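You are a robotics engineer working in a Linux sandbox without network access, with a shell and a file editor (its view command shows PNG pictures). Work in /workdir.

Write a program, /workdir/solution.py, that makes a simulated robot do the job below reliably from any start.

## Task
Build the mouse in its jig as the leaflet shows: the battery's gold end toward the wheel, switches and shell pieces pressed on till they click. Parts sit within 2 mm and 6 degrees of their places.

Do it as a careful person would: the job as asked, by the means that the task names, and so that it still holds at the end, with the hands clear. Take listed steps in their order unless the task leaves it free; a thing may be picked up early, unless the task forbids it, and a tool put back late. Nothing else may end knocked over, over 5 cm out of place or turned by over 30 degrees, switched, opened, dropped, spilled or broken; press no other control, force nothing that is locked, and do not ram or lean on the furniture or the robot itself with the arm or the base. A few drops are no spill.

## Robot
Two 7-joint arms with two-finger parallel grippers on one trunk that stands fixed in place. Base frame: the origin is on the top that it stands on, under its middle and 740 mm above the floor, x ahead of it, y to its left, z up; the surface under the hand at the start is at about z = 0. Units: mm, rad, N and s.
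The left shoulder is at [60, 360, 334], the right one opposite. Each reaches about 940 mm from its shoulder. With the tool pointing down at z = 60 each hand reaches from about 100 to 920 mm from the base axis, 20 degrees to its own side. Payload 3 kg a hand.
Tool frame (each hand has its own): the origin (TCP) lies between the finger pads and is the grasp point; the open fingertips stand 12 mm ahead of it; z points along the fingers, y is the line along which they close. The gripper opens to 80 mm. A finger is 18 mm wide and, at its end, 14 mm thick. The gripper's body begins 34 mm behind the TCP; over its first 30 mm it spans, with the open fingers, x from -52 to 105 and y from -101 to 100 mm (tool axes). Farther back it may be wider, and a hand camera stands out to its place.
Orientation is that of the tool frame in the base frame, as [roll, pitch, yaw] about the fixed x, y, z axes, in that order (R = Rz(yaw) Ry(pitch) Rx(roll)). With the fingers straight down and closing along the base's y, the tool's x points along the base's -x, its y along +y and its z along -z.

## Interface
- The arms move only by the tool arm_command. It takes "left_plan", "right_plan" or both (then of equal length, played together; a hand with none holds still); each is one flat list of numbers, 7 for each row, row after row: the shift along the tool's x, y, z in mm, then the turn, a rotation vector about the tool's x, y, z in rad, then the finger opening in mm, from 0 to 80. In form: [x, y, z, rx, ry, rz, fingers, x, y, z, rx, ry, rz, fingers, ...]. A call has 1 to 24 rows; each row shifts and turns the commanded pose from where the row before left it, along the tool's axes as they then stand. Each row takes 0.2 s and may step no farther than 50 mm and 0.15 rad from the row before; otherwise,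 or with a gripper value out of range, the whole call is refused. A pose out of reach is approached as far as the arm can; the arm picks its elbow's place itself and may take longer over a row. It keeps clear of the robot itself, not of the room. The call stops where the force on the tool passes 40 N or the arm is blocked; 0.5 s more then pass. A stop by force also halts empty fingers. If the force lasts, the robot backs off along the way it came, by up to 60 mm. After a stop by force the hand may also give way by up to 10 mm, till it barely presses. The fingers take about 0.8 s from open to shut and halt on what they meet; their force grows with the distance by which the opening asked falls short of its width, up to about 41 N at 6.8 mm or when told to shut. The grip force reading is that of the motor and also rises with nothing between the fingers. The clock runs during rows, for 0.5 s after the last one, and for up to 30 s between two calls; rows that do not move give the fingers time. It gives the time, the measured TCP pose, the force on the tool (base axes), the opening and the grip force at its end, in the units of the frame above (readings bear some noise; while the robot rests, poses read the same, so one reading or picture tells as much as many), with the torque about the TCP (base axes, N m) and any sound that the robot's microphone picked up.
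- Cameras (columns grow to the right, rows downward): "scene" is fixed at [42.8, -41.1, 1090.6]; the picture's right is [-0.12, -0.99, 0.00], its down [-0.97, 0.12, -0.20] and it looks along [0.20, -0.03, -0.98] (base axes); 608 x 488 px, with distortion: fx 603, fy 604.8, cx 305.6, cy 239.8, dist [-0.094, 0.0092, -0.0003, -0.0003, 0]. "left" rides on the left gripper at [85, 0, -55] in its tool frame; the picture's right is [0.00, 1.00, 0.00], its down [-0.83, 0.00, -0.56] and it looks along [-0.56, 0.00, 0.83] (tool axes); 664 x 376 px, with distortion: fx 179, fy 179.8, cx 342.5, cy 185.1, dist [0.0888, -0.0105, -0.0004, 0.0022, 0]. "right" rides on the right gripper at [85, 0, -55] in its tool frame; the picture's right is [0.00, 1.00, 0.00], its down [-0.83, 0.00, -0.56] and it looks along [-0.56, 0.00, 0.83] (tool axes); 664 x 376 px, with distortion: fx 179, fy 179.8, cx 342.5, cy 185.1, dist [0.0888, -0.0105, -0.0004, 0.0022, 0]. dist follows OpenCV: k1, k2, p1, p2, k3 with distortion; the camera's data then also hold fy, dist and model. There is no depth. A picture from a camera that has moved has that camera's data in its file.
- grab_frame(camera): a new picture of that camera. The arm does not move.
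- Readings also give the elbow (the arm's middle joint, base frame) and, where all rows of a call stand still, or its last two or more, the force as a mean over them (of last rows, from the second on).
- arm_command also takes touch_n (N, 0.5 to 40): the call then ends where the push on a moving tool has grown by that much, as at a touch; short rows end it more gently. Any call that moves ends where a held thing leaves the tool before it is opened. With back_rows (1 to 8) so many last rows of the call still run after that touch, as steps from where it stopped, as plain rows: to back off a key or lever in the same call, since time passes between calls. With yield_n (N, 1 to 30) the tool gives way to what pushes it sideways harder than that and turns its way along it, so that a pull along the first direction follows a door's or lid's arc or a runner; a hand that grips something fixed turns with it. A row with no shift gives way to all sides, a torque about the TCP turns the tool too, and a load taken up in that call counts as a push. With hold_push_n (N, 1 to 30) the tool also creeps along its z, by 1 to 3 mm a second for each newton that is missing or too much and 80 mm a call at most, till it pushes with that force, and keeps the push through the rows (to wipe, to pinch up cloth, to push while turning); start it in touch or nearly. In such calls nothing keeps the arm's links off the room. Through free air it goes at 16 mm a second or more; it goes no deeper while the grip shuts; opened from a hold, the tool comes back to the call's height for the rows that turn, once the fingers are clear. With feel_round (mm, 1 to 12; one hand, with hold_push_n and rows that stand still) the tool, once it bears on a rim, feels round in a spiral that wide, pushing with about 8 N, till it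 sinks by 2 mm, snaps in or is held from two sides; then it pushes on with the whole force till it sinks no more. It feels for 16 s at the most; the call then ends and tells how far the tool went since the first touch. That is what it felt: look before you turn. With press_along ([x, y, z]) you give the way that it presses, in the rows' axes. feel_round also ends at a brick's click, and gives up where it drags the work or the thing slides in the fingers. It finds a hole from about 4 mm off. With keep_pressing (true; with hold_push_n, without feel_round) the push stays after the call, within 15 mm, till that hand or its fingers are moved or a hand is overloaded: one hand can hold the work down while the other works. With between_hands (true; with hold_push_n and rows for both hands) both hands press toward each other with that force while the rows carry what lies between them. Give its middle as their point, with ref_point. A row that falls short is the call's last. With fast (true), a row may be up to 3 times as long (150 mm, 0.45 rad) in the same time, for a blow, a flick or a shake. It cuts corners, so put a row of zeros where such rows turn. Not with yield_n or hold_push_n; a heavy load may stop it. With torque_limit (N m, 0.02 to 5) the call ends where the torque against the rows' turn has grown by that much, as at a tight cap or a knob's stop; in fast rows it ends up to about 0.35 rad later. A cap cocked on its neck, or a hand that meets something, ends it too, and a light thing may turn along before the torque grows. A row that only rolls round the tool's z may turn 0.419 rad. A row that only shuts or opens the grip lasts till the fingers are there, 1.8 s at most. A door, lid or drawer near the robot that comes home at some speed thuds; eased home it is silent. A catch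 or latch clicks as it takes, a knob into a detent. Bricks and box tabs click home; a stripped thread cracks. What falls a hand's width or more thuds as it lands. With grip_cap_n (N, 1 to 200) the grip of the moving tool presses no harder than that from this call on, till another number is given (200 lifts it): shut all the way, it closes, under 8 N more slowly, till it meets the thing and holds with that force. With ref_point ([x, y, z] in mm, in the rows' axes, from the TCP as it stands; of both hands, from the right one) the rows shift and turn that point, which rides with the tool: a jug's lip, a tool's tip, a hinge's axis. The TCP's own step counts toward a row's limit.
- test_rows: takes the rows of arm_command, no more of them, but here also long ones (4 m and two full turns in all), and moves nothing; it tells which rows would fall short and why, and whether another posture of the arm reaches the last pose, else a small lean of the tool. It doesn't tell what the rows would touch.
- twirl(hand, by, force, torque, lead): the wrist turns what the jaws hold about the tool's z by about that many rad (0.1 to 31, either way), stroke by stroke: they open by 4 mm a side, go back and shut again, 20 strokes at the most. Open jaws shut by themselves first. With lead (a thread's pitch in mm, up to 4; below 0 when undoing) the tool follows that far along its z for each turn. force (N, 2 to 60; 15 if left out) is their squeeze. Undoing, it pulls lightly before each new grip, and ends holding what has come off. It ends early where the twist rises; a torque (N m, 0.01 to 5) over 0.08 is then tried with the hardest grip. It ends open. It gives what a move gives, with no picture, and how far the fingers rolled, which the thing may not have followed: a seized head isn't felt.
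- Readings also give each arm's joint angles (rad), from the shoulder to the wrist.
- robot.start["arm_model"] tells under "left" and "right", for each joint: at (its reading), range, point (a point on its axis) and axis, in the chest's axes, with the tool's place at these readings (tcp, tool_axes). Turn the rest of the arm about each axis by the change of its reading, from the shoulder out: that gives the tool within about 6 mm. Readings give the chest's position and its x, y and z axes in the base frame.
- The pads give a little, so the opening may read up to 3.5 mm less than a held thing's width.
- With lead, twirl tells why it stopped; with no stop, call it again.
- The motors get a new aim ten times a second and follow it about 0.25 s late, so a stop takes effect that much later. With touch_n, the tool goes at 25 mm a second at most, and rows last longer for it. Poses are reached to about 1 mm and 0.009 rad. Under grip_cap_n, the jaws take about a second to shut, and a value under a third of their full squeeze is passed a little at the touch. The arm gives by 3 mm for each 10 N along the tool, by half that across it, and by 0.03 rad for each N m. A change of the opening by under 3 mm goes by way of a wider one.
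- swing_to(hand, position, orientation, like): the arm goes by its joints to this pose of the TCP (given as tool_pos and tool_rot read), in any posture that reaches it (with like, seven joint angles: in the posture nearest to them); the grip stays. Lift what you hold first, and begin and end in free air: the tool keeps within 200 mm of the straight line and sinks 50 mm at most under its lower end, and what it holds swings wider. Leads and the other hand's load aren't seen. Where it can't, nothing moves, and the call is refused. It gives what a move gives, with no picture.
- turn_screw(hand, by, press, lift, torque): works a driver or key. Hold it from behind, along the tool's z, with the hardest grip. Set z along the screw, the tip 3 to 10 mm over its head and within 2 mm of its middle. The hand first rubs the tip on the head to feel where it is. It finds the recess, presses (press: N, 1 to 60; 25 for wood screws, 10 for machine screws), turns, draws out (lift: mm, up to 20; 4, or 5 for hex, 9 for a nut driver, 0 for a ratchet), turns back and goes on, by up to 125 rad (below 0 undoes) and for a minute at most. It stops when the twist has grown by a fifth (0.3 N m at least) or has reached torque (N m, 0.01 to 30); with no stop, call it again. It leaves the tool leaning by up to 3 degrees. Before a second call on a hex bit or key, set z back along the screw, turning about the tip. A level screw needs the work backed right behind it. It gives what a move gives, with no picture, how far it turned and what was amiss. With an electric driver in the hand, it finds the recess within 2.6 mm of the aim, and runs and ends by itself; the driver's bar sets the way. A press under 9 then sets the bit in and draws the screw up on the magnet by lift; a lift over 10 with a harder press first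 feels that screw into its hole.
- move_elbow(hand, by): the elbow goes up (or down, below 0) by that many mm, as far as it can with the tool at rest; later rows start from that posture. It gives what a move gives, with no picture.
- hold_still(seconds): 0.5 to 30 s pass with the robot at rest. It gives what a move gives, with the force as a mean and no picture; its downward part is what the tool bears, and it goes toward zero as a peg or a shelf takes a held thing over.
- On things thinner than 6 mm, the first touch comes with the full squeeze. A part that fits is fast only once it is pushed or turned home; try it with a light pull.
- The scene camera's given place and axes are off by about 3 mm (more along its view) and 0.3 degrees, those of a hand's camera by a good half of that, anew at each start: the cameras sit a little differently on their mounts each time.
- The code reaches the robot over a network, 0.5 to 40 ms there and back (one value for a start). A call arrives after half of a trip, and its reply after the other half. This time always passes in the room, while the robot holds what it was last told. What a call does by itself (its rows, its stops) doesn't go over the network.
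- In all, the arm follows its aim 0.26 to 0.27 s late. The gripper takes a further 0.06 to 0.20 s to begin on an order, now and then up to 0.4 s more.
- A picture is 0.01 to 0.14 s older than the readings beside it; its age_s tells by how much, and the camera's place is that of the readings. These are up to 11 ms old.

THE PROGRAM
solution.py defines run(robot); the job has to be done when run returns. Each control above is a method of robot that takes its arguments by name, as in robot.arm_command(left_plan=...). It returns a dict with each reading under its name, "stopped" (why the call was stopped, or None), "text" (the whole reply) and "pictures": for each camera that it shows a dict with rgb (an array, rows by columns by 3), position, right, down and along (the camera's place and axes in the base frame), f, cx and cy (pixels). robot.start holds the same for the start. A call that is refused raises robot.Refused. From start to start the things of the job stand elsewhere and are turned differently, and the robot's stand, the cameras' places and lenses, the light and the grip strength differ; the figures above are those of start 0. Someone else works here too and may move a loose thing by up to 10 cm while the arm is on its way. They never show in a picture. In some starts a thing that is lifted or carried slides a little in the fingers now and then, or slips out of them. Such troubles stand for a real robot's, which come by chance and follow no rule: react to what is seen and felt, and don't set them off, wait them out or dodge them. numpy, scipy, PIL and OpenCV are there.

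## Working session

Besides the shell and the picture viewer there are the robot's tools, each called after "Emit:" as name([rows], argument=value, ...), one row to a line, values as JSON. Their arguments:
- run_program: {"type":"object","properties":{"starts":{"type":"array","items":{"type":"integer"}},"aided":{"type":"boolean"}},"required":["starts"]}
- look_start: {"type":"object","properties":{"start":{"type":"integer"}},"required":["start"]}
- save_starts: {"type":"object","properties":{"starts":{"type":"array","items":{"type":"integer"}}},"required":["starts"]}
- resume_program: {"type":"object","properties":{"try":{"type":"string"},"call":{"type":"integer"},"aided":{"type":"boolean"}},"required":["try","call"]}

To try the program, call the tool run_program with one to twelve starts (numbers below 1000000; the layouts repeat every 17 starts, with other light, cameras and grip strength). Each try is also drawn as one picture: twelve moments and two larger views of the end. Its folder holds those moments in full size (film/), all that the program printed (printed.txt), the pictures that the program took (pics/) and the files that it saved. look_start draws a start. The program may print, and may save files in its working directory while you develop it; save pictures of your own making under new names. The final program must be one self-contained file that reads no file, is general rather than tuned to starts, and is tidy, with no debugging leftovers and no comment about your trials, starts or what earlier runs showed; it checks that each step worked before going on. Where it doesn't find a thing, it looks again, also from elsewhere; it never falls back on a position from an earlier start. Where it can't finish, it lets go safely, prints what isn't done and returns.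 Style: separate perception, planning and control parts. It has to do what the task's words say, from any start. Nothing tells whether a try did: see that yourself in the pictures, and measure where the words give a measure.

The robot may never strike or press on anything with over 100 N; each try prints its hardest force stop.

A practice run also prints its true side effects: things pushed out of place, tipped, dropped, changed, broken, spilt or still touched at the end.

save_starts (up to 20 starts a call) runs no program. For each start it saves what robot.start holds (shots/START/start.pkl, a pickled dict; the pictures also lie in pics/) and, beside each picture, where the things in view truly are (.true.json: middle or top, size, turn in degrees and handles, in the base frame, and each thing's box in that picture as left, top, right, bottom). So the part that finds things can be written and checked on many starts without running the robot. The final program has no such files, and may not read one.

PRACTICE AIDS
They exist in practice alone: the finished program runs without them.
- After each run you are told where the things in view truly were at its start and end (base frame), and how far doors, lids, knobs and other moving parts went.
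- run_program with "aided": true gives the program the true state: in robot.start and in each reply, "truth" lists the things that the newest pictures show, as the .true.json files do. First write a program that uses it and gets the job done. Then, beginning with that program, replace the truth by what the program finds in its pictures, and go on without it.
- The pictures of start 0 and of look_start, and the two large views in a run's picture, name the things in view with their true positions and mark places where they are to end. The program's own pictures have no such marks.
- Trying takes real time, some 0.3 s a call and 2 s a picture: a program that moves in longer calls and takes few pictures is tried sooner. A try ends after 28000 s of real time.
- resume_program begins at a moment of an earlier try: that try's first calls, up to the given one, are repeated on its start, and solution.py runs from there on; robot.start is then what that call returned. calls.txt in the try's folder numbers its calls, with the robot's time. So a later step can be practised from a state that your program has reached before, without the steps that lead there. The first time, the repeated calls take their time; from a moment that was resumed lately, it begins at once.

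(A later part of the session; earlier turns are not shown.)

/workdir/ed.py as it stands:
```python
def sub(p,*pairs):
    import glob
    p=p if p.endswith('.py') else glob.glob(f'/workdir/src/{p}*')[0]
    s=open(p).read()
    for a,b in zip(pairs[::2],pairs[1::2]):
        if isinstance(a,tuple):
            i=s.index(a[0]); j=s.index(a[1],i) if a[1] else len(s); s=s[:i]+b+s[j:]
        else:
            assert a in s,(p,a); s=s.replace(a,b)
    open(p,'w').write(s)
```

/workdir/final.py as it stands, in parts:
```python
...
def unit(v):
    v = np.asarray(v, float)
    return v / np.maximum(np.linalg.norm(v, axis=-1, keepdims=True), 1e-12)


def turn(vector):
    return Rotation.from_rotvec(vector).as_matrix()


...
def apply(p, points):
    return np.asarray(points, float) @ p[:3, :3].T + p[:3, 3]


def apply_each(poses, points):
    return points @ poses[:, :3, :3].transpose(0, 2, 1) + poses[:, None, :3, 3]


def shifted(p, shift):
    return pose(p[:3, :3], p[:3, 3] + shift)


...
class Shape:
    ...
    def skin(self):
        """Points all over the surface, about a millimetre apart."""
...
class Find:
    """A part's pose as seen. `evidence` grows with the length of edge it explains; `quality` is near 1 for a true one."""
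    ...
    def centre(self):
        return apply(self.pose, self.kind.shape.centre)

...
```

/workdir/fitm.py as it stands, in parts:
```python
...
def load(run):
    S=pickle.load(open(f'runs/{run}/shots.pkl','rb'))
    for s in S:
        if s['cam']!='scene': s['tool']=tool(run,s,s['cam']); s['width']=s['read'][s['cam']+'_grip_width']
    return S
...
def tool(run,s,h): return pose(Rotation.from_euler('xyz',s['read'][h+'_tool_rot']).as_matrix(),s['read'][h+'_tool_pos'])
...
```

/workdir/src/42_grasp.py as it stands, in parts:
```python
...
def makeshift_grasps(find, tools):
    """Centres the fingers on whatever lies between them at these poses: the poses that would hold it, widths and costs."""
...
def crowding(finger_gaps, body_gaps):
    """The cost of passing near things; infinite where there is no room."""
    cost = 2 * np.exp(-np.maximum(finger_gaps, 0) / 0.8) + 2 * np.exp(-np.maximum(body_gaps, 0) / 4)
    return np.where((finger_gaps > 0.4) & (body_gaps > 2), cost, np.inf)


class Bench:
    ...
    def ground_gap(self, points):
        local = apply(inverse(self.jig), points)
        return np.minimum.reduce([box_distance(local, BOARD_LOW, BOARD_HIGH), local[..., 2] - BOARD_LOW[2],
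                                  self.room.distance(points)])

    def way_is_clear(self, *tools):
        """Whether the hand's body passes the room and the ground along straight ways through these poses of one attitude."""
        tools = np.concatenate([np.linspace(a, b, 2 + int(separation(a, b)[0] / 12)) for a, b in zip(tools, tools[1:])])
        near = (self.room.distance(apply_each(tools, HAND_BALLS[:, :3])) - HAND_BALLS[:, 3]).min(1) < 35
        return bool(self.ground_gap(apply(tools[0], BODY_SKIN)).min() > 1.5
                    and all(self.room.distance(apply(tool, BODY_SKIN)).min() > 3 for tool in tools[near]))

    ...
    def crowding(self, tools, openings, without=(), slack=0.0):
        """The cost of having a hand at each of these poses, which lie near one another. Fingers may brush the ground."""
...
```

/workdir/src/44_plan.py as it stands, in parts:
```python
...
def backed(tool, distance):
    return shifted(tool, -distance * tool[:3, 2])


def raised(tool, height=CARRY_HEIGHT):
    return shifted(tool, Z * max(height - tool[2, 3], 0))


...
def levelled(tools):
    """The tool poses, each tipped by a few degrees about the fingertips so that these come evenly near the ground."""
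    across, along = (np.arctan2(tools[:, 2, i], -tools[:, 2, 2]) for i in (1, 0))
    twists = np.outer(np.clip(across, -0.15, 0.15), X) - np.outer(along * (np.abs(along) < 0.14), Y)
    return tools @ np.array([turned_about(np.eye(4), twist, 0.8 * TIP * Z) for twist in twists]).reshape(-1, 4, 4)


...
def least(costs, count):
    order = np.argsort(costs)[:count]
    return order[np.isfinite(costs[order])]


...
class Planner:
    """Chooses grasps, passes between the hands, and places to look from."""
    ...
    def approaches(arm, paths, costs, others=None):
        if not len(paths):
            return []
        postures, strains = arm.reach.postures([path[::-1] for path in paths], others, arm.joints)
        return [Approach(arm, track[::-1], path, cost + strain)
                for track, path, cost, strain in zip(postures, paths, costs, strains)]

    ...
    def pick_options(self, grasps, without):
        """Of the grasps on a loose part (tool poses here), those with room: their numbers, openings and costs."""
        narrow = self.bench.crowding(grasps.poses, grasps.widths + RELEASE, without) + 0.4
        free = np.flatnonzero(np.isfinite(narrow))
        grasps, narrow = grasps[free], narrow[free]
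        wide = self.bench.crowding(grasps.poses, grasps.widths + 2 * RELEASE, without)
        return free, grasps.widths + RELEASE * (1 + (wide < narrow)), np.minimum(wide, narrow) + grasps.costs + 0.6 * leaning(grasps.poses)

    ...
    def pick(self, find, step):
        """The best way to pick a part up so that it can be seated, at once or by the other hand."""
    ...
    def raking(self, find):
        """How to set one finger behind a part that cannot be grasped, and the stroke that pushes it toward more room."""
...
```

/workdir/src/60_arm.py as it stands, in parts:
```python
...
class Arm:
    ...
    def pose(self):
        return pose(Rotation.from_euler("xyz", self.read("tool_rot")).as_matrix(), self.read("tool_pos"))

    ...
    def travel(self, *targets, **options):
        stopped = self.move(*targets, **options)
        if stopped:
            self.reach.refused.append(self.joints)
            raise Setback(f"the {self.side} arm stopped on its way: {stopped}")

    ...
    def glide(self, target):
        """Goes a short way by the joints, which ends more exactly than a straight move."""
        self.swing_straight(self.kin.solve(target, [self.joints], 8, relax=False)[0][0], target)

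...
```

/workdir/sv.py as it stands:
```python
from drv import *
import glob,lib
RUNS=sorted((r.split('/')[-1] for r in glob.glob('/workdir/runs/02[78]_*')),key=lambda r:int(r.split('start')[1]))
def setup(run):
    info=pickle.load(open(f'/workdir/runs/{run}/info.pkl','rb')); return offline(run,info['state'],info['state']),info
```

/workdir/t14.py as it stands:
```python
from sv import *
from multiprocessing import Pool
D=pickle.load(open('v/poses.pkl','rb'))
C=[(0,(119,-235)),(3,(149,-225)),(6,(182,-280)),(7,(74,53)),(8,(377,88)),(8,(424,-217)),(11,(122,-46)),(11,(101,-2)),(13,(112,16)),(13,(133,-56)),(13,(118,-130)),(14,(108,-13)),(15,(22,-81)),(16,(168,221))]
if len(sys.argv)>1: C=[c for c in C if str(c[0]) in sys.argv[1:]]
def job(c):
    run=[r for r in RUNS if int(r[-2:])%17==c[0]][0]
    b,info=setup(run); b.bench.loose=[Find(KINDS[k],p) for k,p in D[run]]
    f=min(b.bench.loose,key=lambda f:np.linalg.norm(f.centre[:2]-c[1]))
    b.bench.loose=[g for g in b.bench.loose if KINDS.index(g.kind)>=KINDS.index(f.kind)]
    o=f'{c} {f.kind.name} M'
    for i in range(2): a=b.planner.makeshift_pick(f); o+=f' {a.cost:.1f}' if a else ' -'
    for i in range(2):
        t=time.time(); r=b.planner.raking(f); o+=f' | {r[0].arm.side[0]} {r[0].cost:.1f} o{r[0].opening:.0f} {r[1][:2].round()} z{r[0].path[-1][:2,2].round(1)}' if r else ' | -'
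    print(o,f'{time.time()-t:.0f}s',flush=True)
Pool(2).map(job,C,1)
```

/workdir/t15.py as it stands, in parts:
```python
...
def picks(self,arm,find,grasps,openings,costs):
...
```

```bash
cd /workdir && cat > e.py <<'E'
from ed import sub
sub('42','        alive = alive[gaps[0, alive] > 0]\n','        alive = alive[gaps[0, alive] > -slack]\n')
sub('44',('def way_to_grasp(','def levelled('),'''def retreats(tools):
    """Directions in which hands may leave these poses: straight back, then more toward the work board."""
    return -tools[:, :3, 2], unit(X - tools[:, :3, 2])


def way_to_grasp(tool, retreat):
    """Comes down from the middle of the table, where there is most room."""
    near = shifted(tool, 35 * retreat)
    return [shifted(raised(near), X * np.clip(300 - tool[0, 3], -20, 70)), near, tool]


''','''    number: int = 0
''','''    number: int = 0

    @property
    def retreat(self):
        return unit(self.path[-2][:3, 3] - self.path[-1][:3, 3])
''',
('    def picks(','    def pick('),'''    def picks(self, arm, find, grasps, openings, costs):
        """The best of the options that the arm can come to, as a list of one or none."""
        costs = costs + arm.reach.awkwardness(grasps.poses)
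        number, ways, costs = np.tile(np.arange(len(costs)), 2), np.concatenate(retreats(grasps.poses)), np.r_[costs, costs + 2]
        tools, order, best = grasps.poses[number], least(costs, 1000), []
        for chosen in np.split(order, range(40, len(order), 40)):
            if best and best[0].cost < costs[chosen[0]] + 0.8:
                break
            for distance in (5, 11, 20):
                near = shifted(tools[chosen], distance * ways[chosen])
                chosen = chosen[np.isfinite(self.bench.crowding(near, openings[number[chosen]], [find]))]
            found = self.approaches(arm, list(map(way_to_grasp, tools[chosen], ways[chosen])), costs[chosen])
            for approach, i in sorted(zip(found, number[chosen]), key=lambda pair: pair[0].cost):
                if approach.cost < (best[0].cost if best else np.inf) and self.bench.way_is_clear(*approach.path[::-1]):
                    lift = shifted(tools[i], 18 * Z)
                    if not self.bench.way_is_clear(tools[i], lift, approach.path[0]):
                        lift = approach.path[1]
                    best = [replace(approach, number=i, width=grasps.widths[i], opening=openings[i], lift=lift)]
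        return best

''',('        options = makeshift_grasps(find, tools[apply_each','        free, openings, costs = self.pick_options(options, [])'),
'''        options = makeshift_grasps(find, tools[apply_each(tools, FINGER_MARKS)[..., 2].min(1) > skin[:, 2].min() - 1])
        for slack in (3, 1.2, 0.5):
            costs = options.costs + self.bench.crowding(options.poses, options.widths + RELEASE, slack=slack)
            parents = options.poses[self.fittest(options.poses, costs)]
            if not len(parents):
                return None
            options = makeshift_grasps(find, self.varied(self.random.choice(parents, 2500)))
''','    def makeshift_pick(','''    def fittest(self, tools, costs):
        awkwardness = np.min([arm.reach.awkwardness(tools) for arm in self.arms], 0)
        return least(costs + awkwardness + self.random.uniform(0, 2, len(tools)), 300)

    def varied(self, tools):
        """The tool poses, each turned about the fingertips and shifted a little."""
        moves = np.tile(np.eye(4), (len(tools), 1, 1))
        moves[:, :3, :3] = turn(self.random.normal(0, 0.07, (len(tools), 3)))
        return tools @ shifted(moves, self.random.normal(TIP * (Z - moves[:, :3, 2]), 1.2))

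    def makeshift_pick(''',
'''        tools[:, :2, 3] += self.random.uniform(-3, 3, (len(tools), 2))
''','''        tools[:, :3, 3] += np.cross(ways, Z)[way] * self.random.uniform(-6, 6, (len(tools), 1))
''','''            free, moved = np.isfinite(costs), tools.copy()
            moved[:, :3, 3] += share * STROKE * ways[way]
''','''            free, moved = np.isfinite(costs), shifted(tools, share * STROKE * ways[way])
''')
sub('00','''    return pose(p[:3, :3], p[:3, 3] + shift)
''','''    result = np.array(p)
    result[..., :3, 3] += shift
    return result
''')
sub('62','arm.travel(backed(tool, 15), rest=2)','arm.travel(shifted(tool, 15 * approach.retreat), rest=2)','arm.glide(backed(tool, 12))','arm.glide(shifted(tool, 12 * approach.retreat))',
'''arm.travel(backed(tool, 20), rest=3)
        arm.glide(backed(tool, 17))''','''arm.travel(shifted(tool, 20 * approach.retreat), rest=3)
        arm.glide(shifted(tool, 17 * approach.retreat))''','arm.travel(backed(arm.aim, 25), approach.path[0], step=20)','arm.travel(shifted(arm.aim, 35 * approach.retreat), approach.path[0], step=20)')
E
python e.py; timeout 550 python t14.py 
```

```text
(3, (149, -225)) right button M 1.9 1.9 | l 3.6 o78 [-26.  37.] z[-0.2 -0.5] | l 3.2 o78 [-12.  43.] z[-0.5 -0.1] 6s
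(6, (182, -280)) nose strip M - - | - | - 1s
(0, (119, -235)) right button M 2.7 3.2 | - | - 6s
(7, (74, 53)) switch M 2.4 2.1 | r 3.9 o78 [39. 22.] z[-0.7 -0.1] | r 4.0 o78 [39. 22.] z[-0.7  0. ] 2s
(8, (424, -217)) weight M 1.0 0.9 | l 3.2 o40 [-39.  23.] z[-0.1 -0.2] | l 2.9 o78 [-37.  26.] z[ 0.1 -0.2] 4s
(8, (377, 88)) switch M 0.5 0.5 | r 2.4 o40 [43. 12.] z[-0.1 -0.1] | r 2.2 o0 [41. 19.] z[-0.2 -0.1] 8s
(11, (122, -46)) lens M 0.7 0.7 | l 2.8 o78 [-15. -42.] z[-0.1  0.2] | l 2.7 o78 [ -4. -45.] z[-0.2  0. ] 3s
(11, (101, -2)) weight M - - | - | r 5.8 o78 [  4. -45.] z[-0.4  0. ] 2s
(13, (133, -56)) switch M 2.3 2.3 | - | - 1s
(13, (112, 16)) circuit board M 0.7 0.7 | l 4.7 o78 [ 0. 45.] z[-0.3 -0.1] | r 6.1 o78 [-12.  43.] z[-0.3 -0.4] 10s
(14, (108, -13)) weight M 1.8 1.9 | l 6.7 o40 [ -8. -44.] z[-0.3  0.3] | l 4.9 o0 [ -0. -45.] z[-0.3  0.1] 2s
(13, (118, -130)) right button M 0.7 0.7 | - | - 5s
(16, (168, 221)) battery M 1.4 1.4 | r 4.1 o78 [ -4. -45.] z[0.2 0.4] | r 3.3 o78 [ -4. -45.] z[-0.4  0. ] 3s
(15, (22, -81)) switch M - - | - | - 1s
```

```bash
cd /workdir && cat > t15.py <<'E'
from sv import *
D=pickle.load(open('v/poses.pkl','rb'))
C=[(6,(182,-280)),(11,(101,-2)),(15,(22,-81))]
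_p=Planner.picks
def picks(self,arm,find,grasps,openings,costs):
  tools=grasps.poses; c=costs+arm.reach.awkwardness(tools)
  for W in retreats(tools):
    ch=least(c,500); n=[len(costs),int(np.isfinite(c).sum())]
    for d in(5,11,20): ch=ch[np.isfinite(self.bench.crowding(shifted(tools[ch],d*W[ch]),openings[ch],[find]))]; n.append(len(ch))
    F=self.approaches(arm,list(map(way_to_grasp,tools[ch],W[ch])),c[ch]); F=[a for a in F if np.isfinite(a.cost)]; n.append(len(F))
    G=[a for a in self.approaches(arm,[[t] for t in tools[ch]],c[ch]) if np.isfinite(a.cost)]
    n.append(sum(self.bench.way_is_clear(*a.path[::-1]) for a in F)); print('  ',arm.side,n,'ik at end only',len(G),G and G[0].postures)
    if F and not n[-1]:
        for a in F[:3]:
            T=np.concatenate([np.linspace(a.path[2],a.path[1],4),np.linspace(a.path[1],a.path[0],4)]); print('      ',a.path[2][:3,2],a.path[2][:3,0],np.array([self.bench.ground_gap(apply(t,BODY_SKIN)).min() for t in T]).round(),BODY_SKIN[self.bench.ground_gap(apply(T[0],BODY_SKIN)).argmin()])
  ok=np.isfinite(costs)
  if ok.any() and arm.side=='left': print('     z',tools[ok,:2,2].min(0),tools[ok,:2,2].max(0),'x',np.histogram(np.arctan2(tools[ok,1,0],tools[ok,0,0]),12,(-np.pi,np.pi))[0])
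  return []
Planner.picks=picks
for c in C[:2]:
    run=[r for r in RUNS if int(r[-2:])%17==c[0]][0]
    b,info=setup(run); b.bench.loose=[Find(KINDS[k],p) for k,p in D[run]]
    f=min(b.bench.loose,key=lambda f:np.linalg.norm(f.centre[:2]-c[1]))
    b.bench.loose=[f]; print(c)
    b.planner.makeshift_pick(f); print(' rake'); b.planner.raking(f)
E
python t15.py 1
```

```text
(6, (182, -280))
   left [88, 0, 0, 0, 0, 0, 0] ik at end only 0 []
   left [88, 0, 0, 0, 0, 0, 0] ik at end only 0 []
     z [-0.43 -0.04] [-0.25  0.11] x [ 0  0  0  0  0 59 29  0  0  0  0  0]
   right [88, 88, 88, 88, 88, 0, 0] ik at end only 60 [[ 0.4   0.53 -0.27  2.76 -2.39 -0.33 -0.56]]
   right [88, 88, 22, 0, 0, 0, 0] ik at end only 0 []
 rake
   left [3560, 0, 0, 0, 0, 0, 0] ik at end only 0 []
   left [3560, 0, 0, 0, 0, 0, 0] ik at end only 0 []
   right [3560, 0, 0, 0, 0, 0, 0] ik at end only 0 []
   right [3560, 0, 0, 0, 0, 0, 0] ik at end only 0 []
(11, (101, -2))
   left [550, 550, 472, 193, 6, 6, 0] ik at end only 6 [[ 1.35  0.33  0.04  2.64  1.34  0.45 -2.94]]
       [-0.42 -0.13 -0.9 ] [ 0.9   0.08 -0.43] [ 2.  2.  5. 10. 10. 34. 63. 93.] [-52.  -22.  -53.4]
       [-0.42 -0.14 -0.9 ] [ 0.89  0.15 -0.44] [ 1.  2.  4.  9.  9. 33. 62. 92.] [-52.  -22.  -53.4]
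       [-0.42 -0.1  -0.9 ] [ 0.86  0.26 -0.44] [ 1.  2.  4.  9.  9. 33. 63. 93.] [-52.  -22.  -53.4]
   left [550, 550, 494, 449, 439, 439, 1] ik at end only 439 [[ 1.37  0.34  0.04  2.64  1.34  0.43 -2.83]]
     z [-0.48 -0.28] [-0.3   0.34] x [  0   0   0   3 103  39 388  17   0   0   0   0]
   right [550, 550, 472, 193, 6, 6, 0] ik at end only 6 [[ 1.32  0.36  0.03  2.58  0.75  0.57 -2.61]]
       [-0.42 -0.13 -0.9 ] [ 0.9   0.08 -0.43] [ 2.  2.  5. 10. 10. 34. 63. 93.] [-52.  -22.  -53.4]
       [-0.42 -0.14 -0.9 ] [ 0.89  0.15 -0.44] [ 1.  2.  4.  9.  9. 33. 62. 92.] [-52.  -22.  -53.4]
       [-0.42 -0.1  -0.9 ] [ 0.86  0.26 -0.44] [ 1.  2.  4.  9.  9. 33. 63. 93.] [-52.  -22.  -53.4]
   right [550, 550, 494, 449, 439, 439, 1] ik at end only 439 [[ 1.33  0.35  0.04  2.59  0.76  0.54 -2.71]]
 rake
   left [6176, 10, 10, 5, 0, 0, 0] ik at end only 0 []
   left [6176, 10, 10, 10, 10, 10, 0] ik at end only 10 [[ 1.38  0.29  0.02  2.73  1.25  0.45 -2.8 ]]
       [-0.42 -0.03 -0.91] [ 0.9   0.15 -0.42] [-0.  3.  9. 19. 19. 41. 69. 99.] [-52.   13.2 -53.4]
       [-0.4   0.   -0.92] [ 0.91  0.13 -0.4 ] [ -0.   4.  11.  20.  20.  43.  70. 100.] [-52.   13.2 -53.4]
       [-0.31  0.3  -0.9 ] [ 0.94 -0.08 -0.34] [-3.  4. 11. 20. 20. 44. 70. 96.] [-52.   22.  -53.4]
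     z [-0.42 -0.45] [-0.26  0.3 ] x [0 0 0 0 0 4 6 0 0 0 0 0]
   right [6176, 10, 10, 5, 0, 0, 0] ik at end only 0 []
   right [6176, 10, 10, 10, 10, 10, 0] ik at end only 10 [[ 1.42  0.41 -0.01  2.5   0.92  0.54 -2.76]]
       [-0.42 -0.03 -0.91] [ 0.9   0.15 -0.42] [-0.  3.  9. 19. 19. 41. 69. 99.] [-52.   13.2 -53.4]
       [-0.4   0.   -0.92] [ 0.91  0.13 -0.4 ] [ -0.   4.  11.  20.  20.  43.  70. 100.] [-52.   13.2 -53.4]
       [-0.31  0.3  -0.9 ] [ 0.94 -0.08 -0.34] [-3.  4. 11. 20. 20. 44. 70. 96.] [-52.   22.  -53.4]
```

```bash
cd /workdir && wc -l src/*.py && cat src/62_builder.py
```

```text
    97 src/00_head.py
    84 src/10_mesh.py
   221 src/15_parts.py
    33 src/17_hand.py
   238 src/20_view.py
    74 src/22_calib.py
   226 src/24_fit.py
   205 src/26_survey.py
   199 src/40_kin.py
   223 src/42_grasp.py
   393 src/44_plan.py
   179 src/60_arm.py
   225 src/61_scout.py
   318 src/62_builder.py
  2715 total
# =============================================================================
# CONTROL: building the mouse
# =============================================================================

class Builder:
    """Fits the parts one after the other, and makes sure of each."""

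    def __init__(self, robot):
        readings = dict(robot.start)
        chest = np.array(readings["chest position"])
        room = Room([readings["arm_model"][side]["point"][0] + chest for side in ("left", "right")])
        self.ear = Ear()
        self.arms = left, right = [Arm(robot, side, readings, room, self.ear) for side in ("left", "right")]
        left.other, right.other = right, left
        self.bench = Bench(room)
        self.planner = Planner(self.bench, self.arms)
        self.scout = Scout(robot, self.arms, self.bench, self.planner)
        self.placed, self.clicked = set(), set()
        self.stumbles = 0

    def pick(self, find, approach):
        arm, tool = approach.arm, approach.path[-1]
        arm.other.park()
        arm.opening = approach.opening
        arm.follow(approach, 2)
        tool = shifted(tool, Z * max(0.3 - self.bench.finger_height(tool[None], approach.opening)[0], 0))
        picture = arm.picture()
        again = find_near(find.kind, [picture], find.pose, self.bench.scenery([find]), sway=(0, 0, 0.1), leeway=TIGHT)
        print('  again', round(again.quality, 2), round(drift(again, find, picture.pose), 2), 'cost', round(approach.cost, 1))
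        if again.quality < 0.25 and not find.steady or drift(again, find, picture.pose) > 1.5:
            find.sure = False
            arm.travel(approach.path[0])
            raise Setback("it is no longer where it was seen")
        if not self.grasp(arm, tool, approach, find):
            find.sure = False
            arm.travel(*approach.path[1::-1], step=20)
            raise Setback("the fingers missed it")
        self.scout.forget(find)
        self.stumbles = 0
        arm.travel(approach.lift, approach.path[0], step=20)
        return arm

    def grasp(self, arm, tool, approach, find):
        """Closes the fingers on a part at a tool pose close ahead, and tells whether they hold it."""
        spare = max(1.5 - self.bench.finger_height(tool[None], approach.opening)[0], 0)
        arm.travel(shifted(tool, 15 * approach.retreat), rest=2)
        arm.glide(shifted(tool, 12 * approach.retreat))
        arm.glide(shifted(tool, spare * Z))
        if np.linalg.norm(arm.force) > 8:
            print('  bumped', arm.force)
            arm.reach.refused.append(arm.joints)
            return False
        if spare:
            arm.move(shifted(arm.aim, Z * min(tool[2, 3] - arm.pose[2, 3], 0)), step=0.4, rest=1, touch_n=3)
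        arm.set_fingers(0, GRIP)
        print('  grasp', arm.side, dstr(arm.pose, tool), 'width', arm.width, 'of', round(approach.width, 1), arm.force, round(spare, 1))
        if arm.width < EMPTY or abs(arm.width - approach.width + 1) > 2.5 and not approach.makeshift:
            find.misses += arm.width < EMPTY
            arm.reach.refused.append(arm.joints)
            arm.set_fingers(max(approach.opening, arm.width + RELEASE + 1))
            return False
        error = apply(inverse(tool), arm.pose[:3, 3]) * (1, 0, 1)
        arm.held = Find(find.kind, squared(find.kind, shifted(inverse(tool) @ find.pose, -error)), quality=1.0)
        return True

    def find_held(self, arm, pictures):
        leeway = (2, 0.5, 2, 0.01, 0.1, 0.01) if len(pictures) > 1 else TIGHT
        find = find_near(arm.held.kind, pictures, arm.held.pose, self.bench.things(), arm.side, (4, 2, 4), (0.1, 0.4, 0.1), leeway)
        print('  held', len(pictures), dstr(find.pose, arm.held.pose, find.kind.shape.centre), round(find.evidence), round(find.quality, 2), arm.width)
        return find

    def has_slid(self, arm):
        return drift(self.find_held(arm, [arm.picture()]), arm.held, arm.camera.mount) > 1.2

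    def meet(self, hold, visit, stages=None):
        visit.arm.park()
        hold.arm.swing(hold.postures[-1], hold.path[-1])
        visit.arm.follow(visit, stages)

    def inspect(self, arm):
        """Measures with both hands' cameras how the part lies in the fingers."""
        pictures = [arm.picture()]
        for _ in range(2):
            cameras = [apply(inverse(picture.hands[arm.side][1]), picture.pose[:3, 3]) for picture in pictures]
            self.meet(*needed(self.planner.inspection(arm, cameras), "it cannot be shown to the other hand"))
            pictures.append(arm.other.picture())
            arm.other.travel(backed(arm.other.aim, STAND_OFF))
        arm.held = self.find_held(arm, pictures)

    def pass_on(self, give, take):
        giver, taker = give.arm, take.arm
        taker.opening = take.opening
        self.meet(give, take, 2)
        giver.held = self.find_held(giver, [giver.picture(), taker.picture()])
        part = Find(giver.held.kind, giver.pose @ giver.held.pose)
        if not self.grasp(taker, part.pose @ take.grasp, take, part):
            taker.travel(backed(taker.aim, 20), backed(taker.aim, STAND_OFF), step=20)
            raise Setback("the other hand missed it")
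        giver.release()
        giver.travel(backed(giver.aim, 20), backed(giver.aim, STAND_OFF), step=20)
        return taker

    def lay_down(self, arm, step=None):
        lay = needed(self.planner.laying(arm, step), "it cannot be laid down")
        arm.other.park()
        arm.follow(lay, 1)
        arm.travel(shifted(lay.path[-1], 12 * Z), rest=1)
        arm.move(shifted(lay.path[-1], -8 * Z), step=0.85, touch_n=3)
        kind, place = arm.held.kind, apply(arm.pose, arm.held.centre)
        print('  laid', LOG.n, place.round(), dstr(arm.pose, lay.path[-1]), (arm.pose @ arm.held.pose)[2, :3])
        arm.release()
        arm.travel(*(backed(arm.aim, distance) for distance in (2, 6, 20)), raised(backed(arm.aim, 20)), step=15)
        return place, kind

    def rake(self, find, approach, stroke):
        arm, tool = approach.arm, approach.path[-1]
        arm.other.park()
        arm.opening = approach.opening
        arm.follow(approach, 2)
        self.scout.forget(find)
        arm.travel(shifted(tool, 20 * approach.retreat), rest=3)
        arm.glide(shifted(tool, 17 * approach.retreat))
        arm.glide(tool)
        arm.move(shifted(tool, stroke), step=4, touch_n=8)
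        arm.travel(shifted(arm.aim, 35 * approach.retreat), approach.path[0], step=20)
        self.scout.examine(find.centre + stroke, find.kind)

    def make_room(self, find):
        """Moves a part that lies awkwardly to a better spot, or else a part that is in its way."""
        near = sorted(self.bench.loose, key=lambda other: np.linalg.norm(other.centre - find.centre))
        for other in (other for other in near if np.linalg.norm(other.centre - find.centre) < 110):
            approach = self.planner.makeshift_pick(other)
            if approach and not other.sure:
                return self.scout.review(other)
            if approach:
                return self.scout.examine(*self.lay_down(self.pick(other, approach)))
            raking = other is find and self.planner.raking(find)
            if raking:
                return self.rake(find, *raking)
        find.sure = False
        raise Setback("there is no room to grasp it")

    def take_up(self, step):
        for _ in range(6):
            find = self.scout.locate(step.kind)
            approach = self.planner.pick(find, step)
            if approach:
                return self.pick(find, approach)
            self.make_room(find)
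        raise Setback("there is no room to grasp it")

    def fetch(self, step):
        """Gets the part into a hand, held so that it can be seated; gives that hand's way to the seat."""
        arm = next((arm for arm in self.arms if arm.held), None)
        doubtful = arm is not None
        self.stumbles += doubtful
        for _ in range(7):
            arm = arm or self.take_up(step)
            if doubtful or step.kind in STEMMED or self.has_slid(arm):
                self.inspect(arm)
            known = arm.held.kind is step.kind and arm.held.quality > 0.12 and self.stumbles < 3
            approach = known and self.planner.seating(arm, step)
            if approach:
                return approach
            meeting = known and self.planner.meeting(arm, step)
            if meeting:
                arm, doubtful = self.pass_on(*meeting), True
            else:
                self.scout.examine(*self.lay_down(arm, step if known else None))
                arm, doubtful = None, False
        raise Setback("no grasp was found with which it can be seated")

    def seat(self, step, approach):
        arm = approach.arm
        goal = twin_nearest(step.kind, self.bench.entry(step, 0), approach.path[-1] @ arm.held.pose)
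        arm.other.park()
        arm.follow(approach, 1)
        arm.travel(shifted(goal, self.bench.base[:3, :3] @ (0, -step.berth, step.lead + 8)) @ inverse(arm.held.pose), rest=1)
        print('  hover', LOG.n, arm.side, pstr(inverse(arm.held.pose)))
        if self.has_slid(arm):
            raise Setback("it slid in the fingers")
        snaps = self.ear.snaps
        self.insert(arm, step, goal)
        if step.clicks and not step.drop and self.ear.snaps == snaps:
            arm.move(shifted(goal, -6 * Z) @ inverse(arm.held.pose), step=0.7, touch_n=PUSH)
            print('   push', dstr(arm.pose @ arm.held.pose, goal, step.foot), vars(self.ear))
        self.placed.add(step)
        arm.release()
        if self.ear.snaps > snaps:
            self.clicked.add(step)
        self.lift_off(arm)

    @staticmethod
    def lift_off(arm):
        arm.travel(*(shifted(arm.aim, height * Z) for height in (1, 3, 6, 12, 20)), raised(shifted(arm.aim, 20 * Z)))

    def insert(self, arm, step, goal):
        """Lowers the part till it touches, again and again round the place, till it sinks into its seat."""
        tool, target = goal @ inverse(arm.held.pose), apply(goal, step.foot)
        hole, error = Hole(self.bench.base[:3, :3], step.doubt), np.zeros(3)
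        width, snaps = arm.width, self.ear.snaps
        for attempt in range(18):
            aim = hole.likeliest() - error
            arm.glide(shifted(tool, aim + Z * (step.lead + 1.5)))
            arm.move(shifted(tool, aim + Z * (step.drop - 1.5)), step=0.7, touch_n=min(4 + 2 * attempt, 8))
            foot = apply(arm.pose @ arm.held.pose, step.foot) - target
            print('   poke', foot @ self.bench.base[:3, :3], *vars(self.ear).values(), arm.width)
            if self.ear.snaps > snaps or foot[2] < step.gate:
                return
            if abs(arm.width - width) > 1.2:
                raise Setback("it turned in the fingers")
            hole.missed(foot)
            error += 0.4 * ((foot - aim) * (1, 1, 0) - error)
        raise Setback("it did not go into its seat")

    def press(self, step, approach, height):
        """Presses a part, which stands about this far above its place, home with the shut fingers."""
        arm, tool, snaps = approach.arm, approach.path[-1], self.ear.snaps
        arm.other.park()
        arm.opening = 0.0
        arm.follow(approach, 1)
        arm.travel(shifted(tool, Z * (height + 16)), rest=2)
        arm.glide(shifted(tool, Z * (height + 8)))
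        arm.move(shifted(tool, -6 * Z), step=0.85, touch_n=PUSH if step.clicks else PUSH / 2)
        print('   press', step.kind.name, LOG.n, dstr(arm.pose, tool), vars(self.ear), apply(inverse(self.bench.base), tool[:3, 3]), tool[:3, 2])
        if self.ear.snaps > snaps:
            self.clicked.add(step)
        self.lift_off(arm)

    def unfastened(self):
        """How many of the parts that had clicked home have come off again."""
        return len(self.clicked) - self.ear.snaps + self.ear.pops

    def refasten(self):
        """Presses the fitted parts, the slender ones first, till all that had come off have clicked again."""
        for step in sorted(reversed(self.bench.fitted), key=lambda step: step.kind not in (NOSE, KEY)):
            approach = step.clicks and self.unfastened() > 0 and self.planner.pressing(step)
            if approach:
                self.press(step, approach, 0)

    def fit(self, step):
        """Puts a part in its place, presses it home if need be, and makes sure that it sits there."""
        print(LOG.n, step.kind.name, dump(self), clock())
        if step not in self.placed:
            self.seat(step, self.fetch(step))
        for pressed in range(3):
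            for find in self.scout.checks(step):
                goal = Find(step.kind, self.bench.goal(step))
                offset, angle = np.linalg.norm(find.centre - goal.centre), separation(find.pose, goal.pose)[1]
                if find.quality > 0.3 and (step in self.clicked and offset < 3 if step.clicks else offset < 1.7 and angle < 0.1):
                    self.bench.fitted[step] = goal if step.clicks else find
                    return
                if step.clicks and find.quality > 0.5:
                    break
            if find.quality < 0.45 or offset > 6 or angle > 0.3 or pressed == 2:
                break
            self.refasten()
            self.press(step, needed(self.planner.pressing(step), "there is no room to press it"), offset)
        self.placed.remove(step)
        self.clicked.discard(step)
        self.scout.last_seen = goal.centre
        raise Setback("it does not sit in its place")

    def recover(self):
        """Brings both hands into free air."""
        for arm in sorted(self.arms, key=lambda arm: arm.held is not None):
            arm.aim = arm.pose
            if arm.lost_at is not None:
                self.scout.last_seen, arm.lost_at = arm.lost_at, None
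            if separation(arm.pose, arm.other.pose)[0] < STAND_OFF:
                arm.move(backed(arm.aim, STAND_OFF), step=20)
            elif arm.pose[2, 3] < CARRY_HEIGHT - 5:
                arm.move(raised(arm.aim), step=15)

    def persist(self, job, tries):
        """Tries a job till it works; the last setback is passed on."""
        for _ in range(tries - 1):
            try:
                return job()
            except Setback as reason:
                print('!!', LOG.n, reason, LOG.setback())
                with contextlib.suppress(Setback):
                    self.recover()
        return job()

    def build(self):
        self.persist(self.scout.find_board, 3)
        self.scout.survey()
        for step in STEPS:
            self.persist(functools.partial(self.fit, step), 10)
            for earlier in self.scout.displaced():
                del self.bench.fitted[earlier]
                self.persist(functools.partial(self.fit, earlier), 10)
            self.persist(self.refasten, 3)

    def finish(self):
        """Lays down what is still held and takes the hands away."""
        self.recover()
        for arm in self.arms:
            if arm.held:
                self.lay_down(arm)
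        for arm in self.arms:
            arm.park()


def run(robot):
    builder = Builder(robot)
    try:
        builder.build()
        loose = builder.unfastened()
        print(f"All parts are in, but {loose} came off and did not click again." if loose > 0 else "The mouse is built.")
    except (Setback, Defeat, robot.Refused) as reason:
        names = [step.kind.name for step in builder.bench.unfitted()]
        print(f"Stopped at the {names[0]}: {reason}. Not fitted: {', '.join(names)}.")
    try:
        builder.persist(builder.finish, 3)
    except (Setback, Defeat, robot.Refused) as reason:
        print(f"The hands could not be taken away: {reason}.")
```

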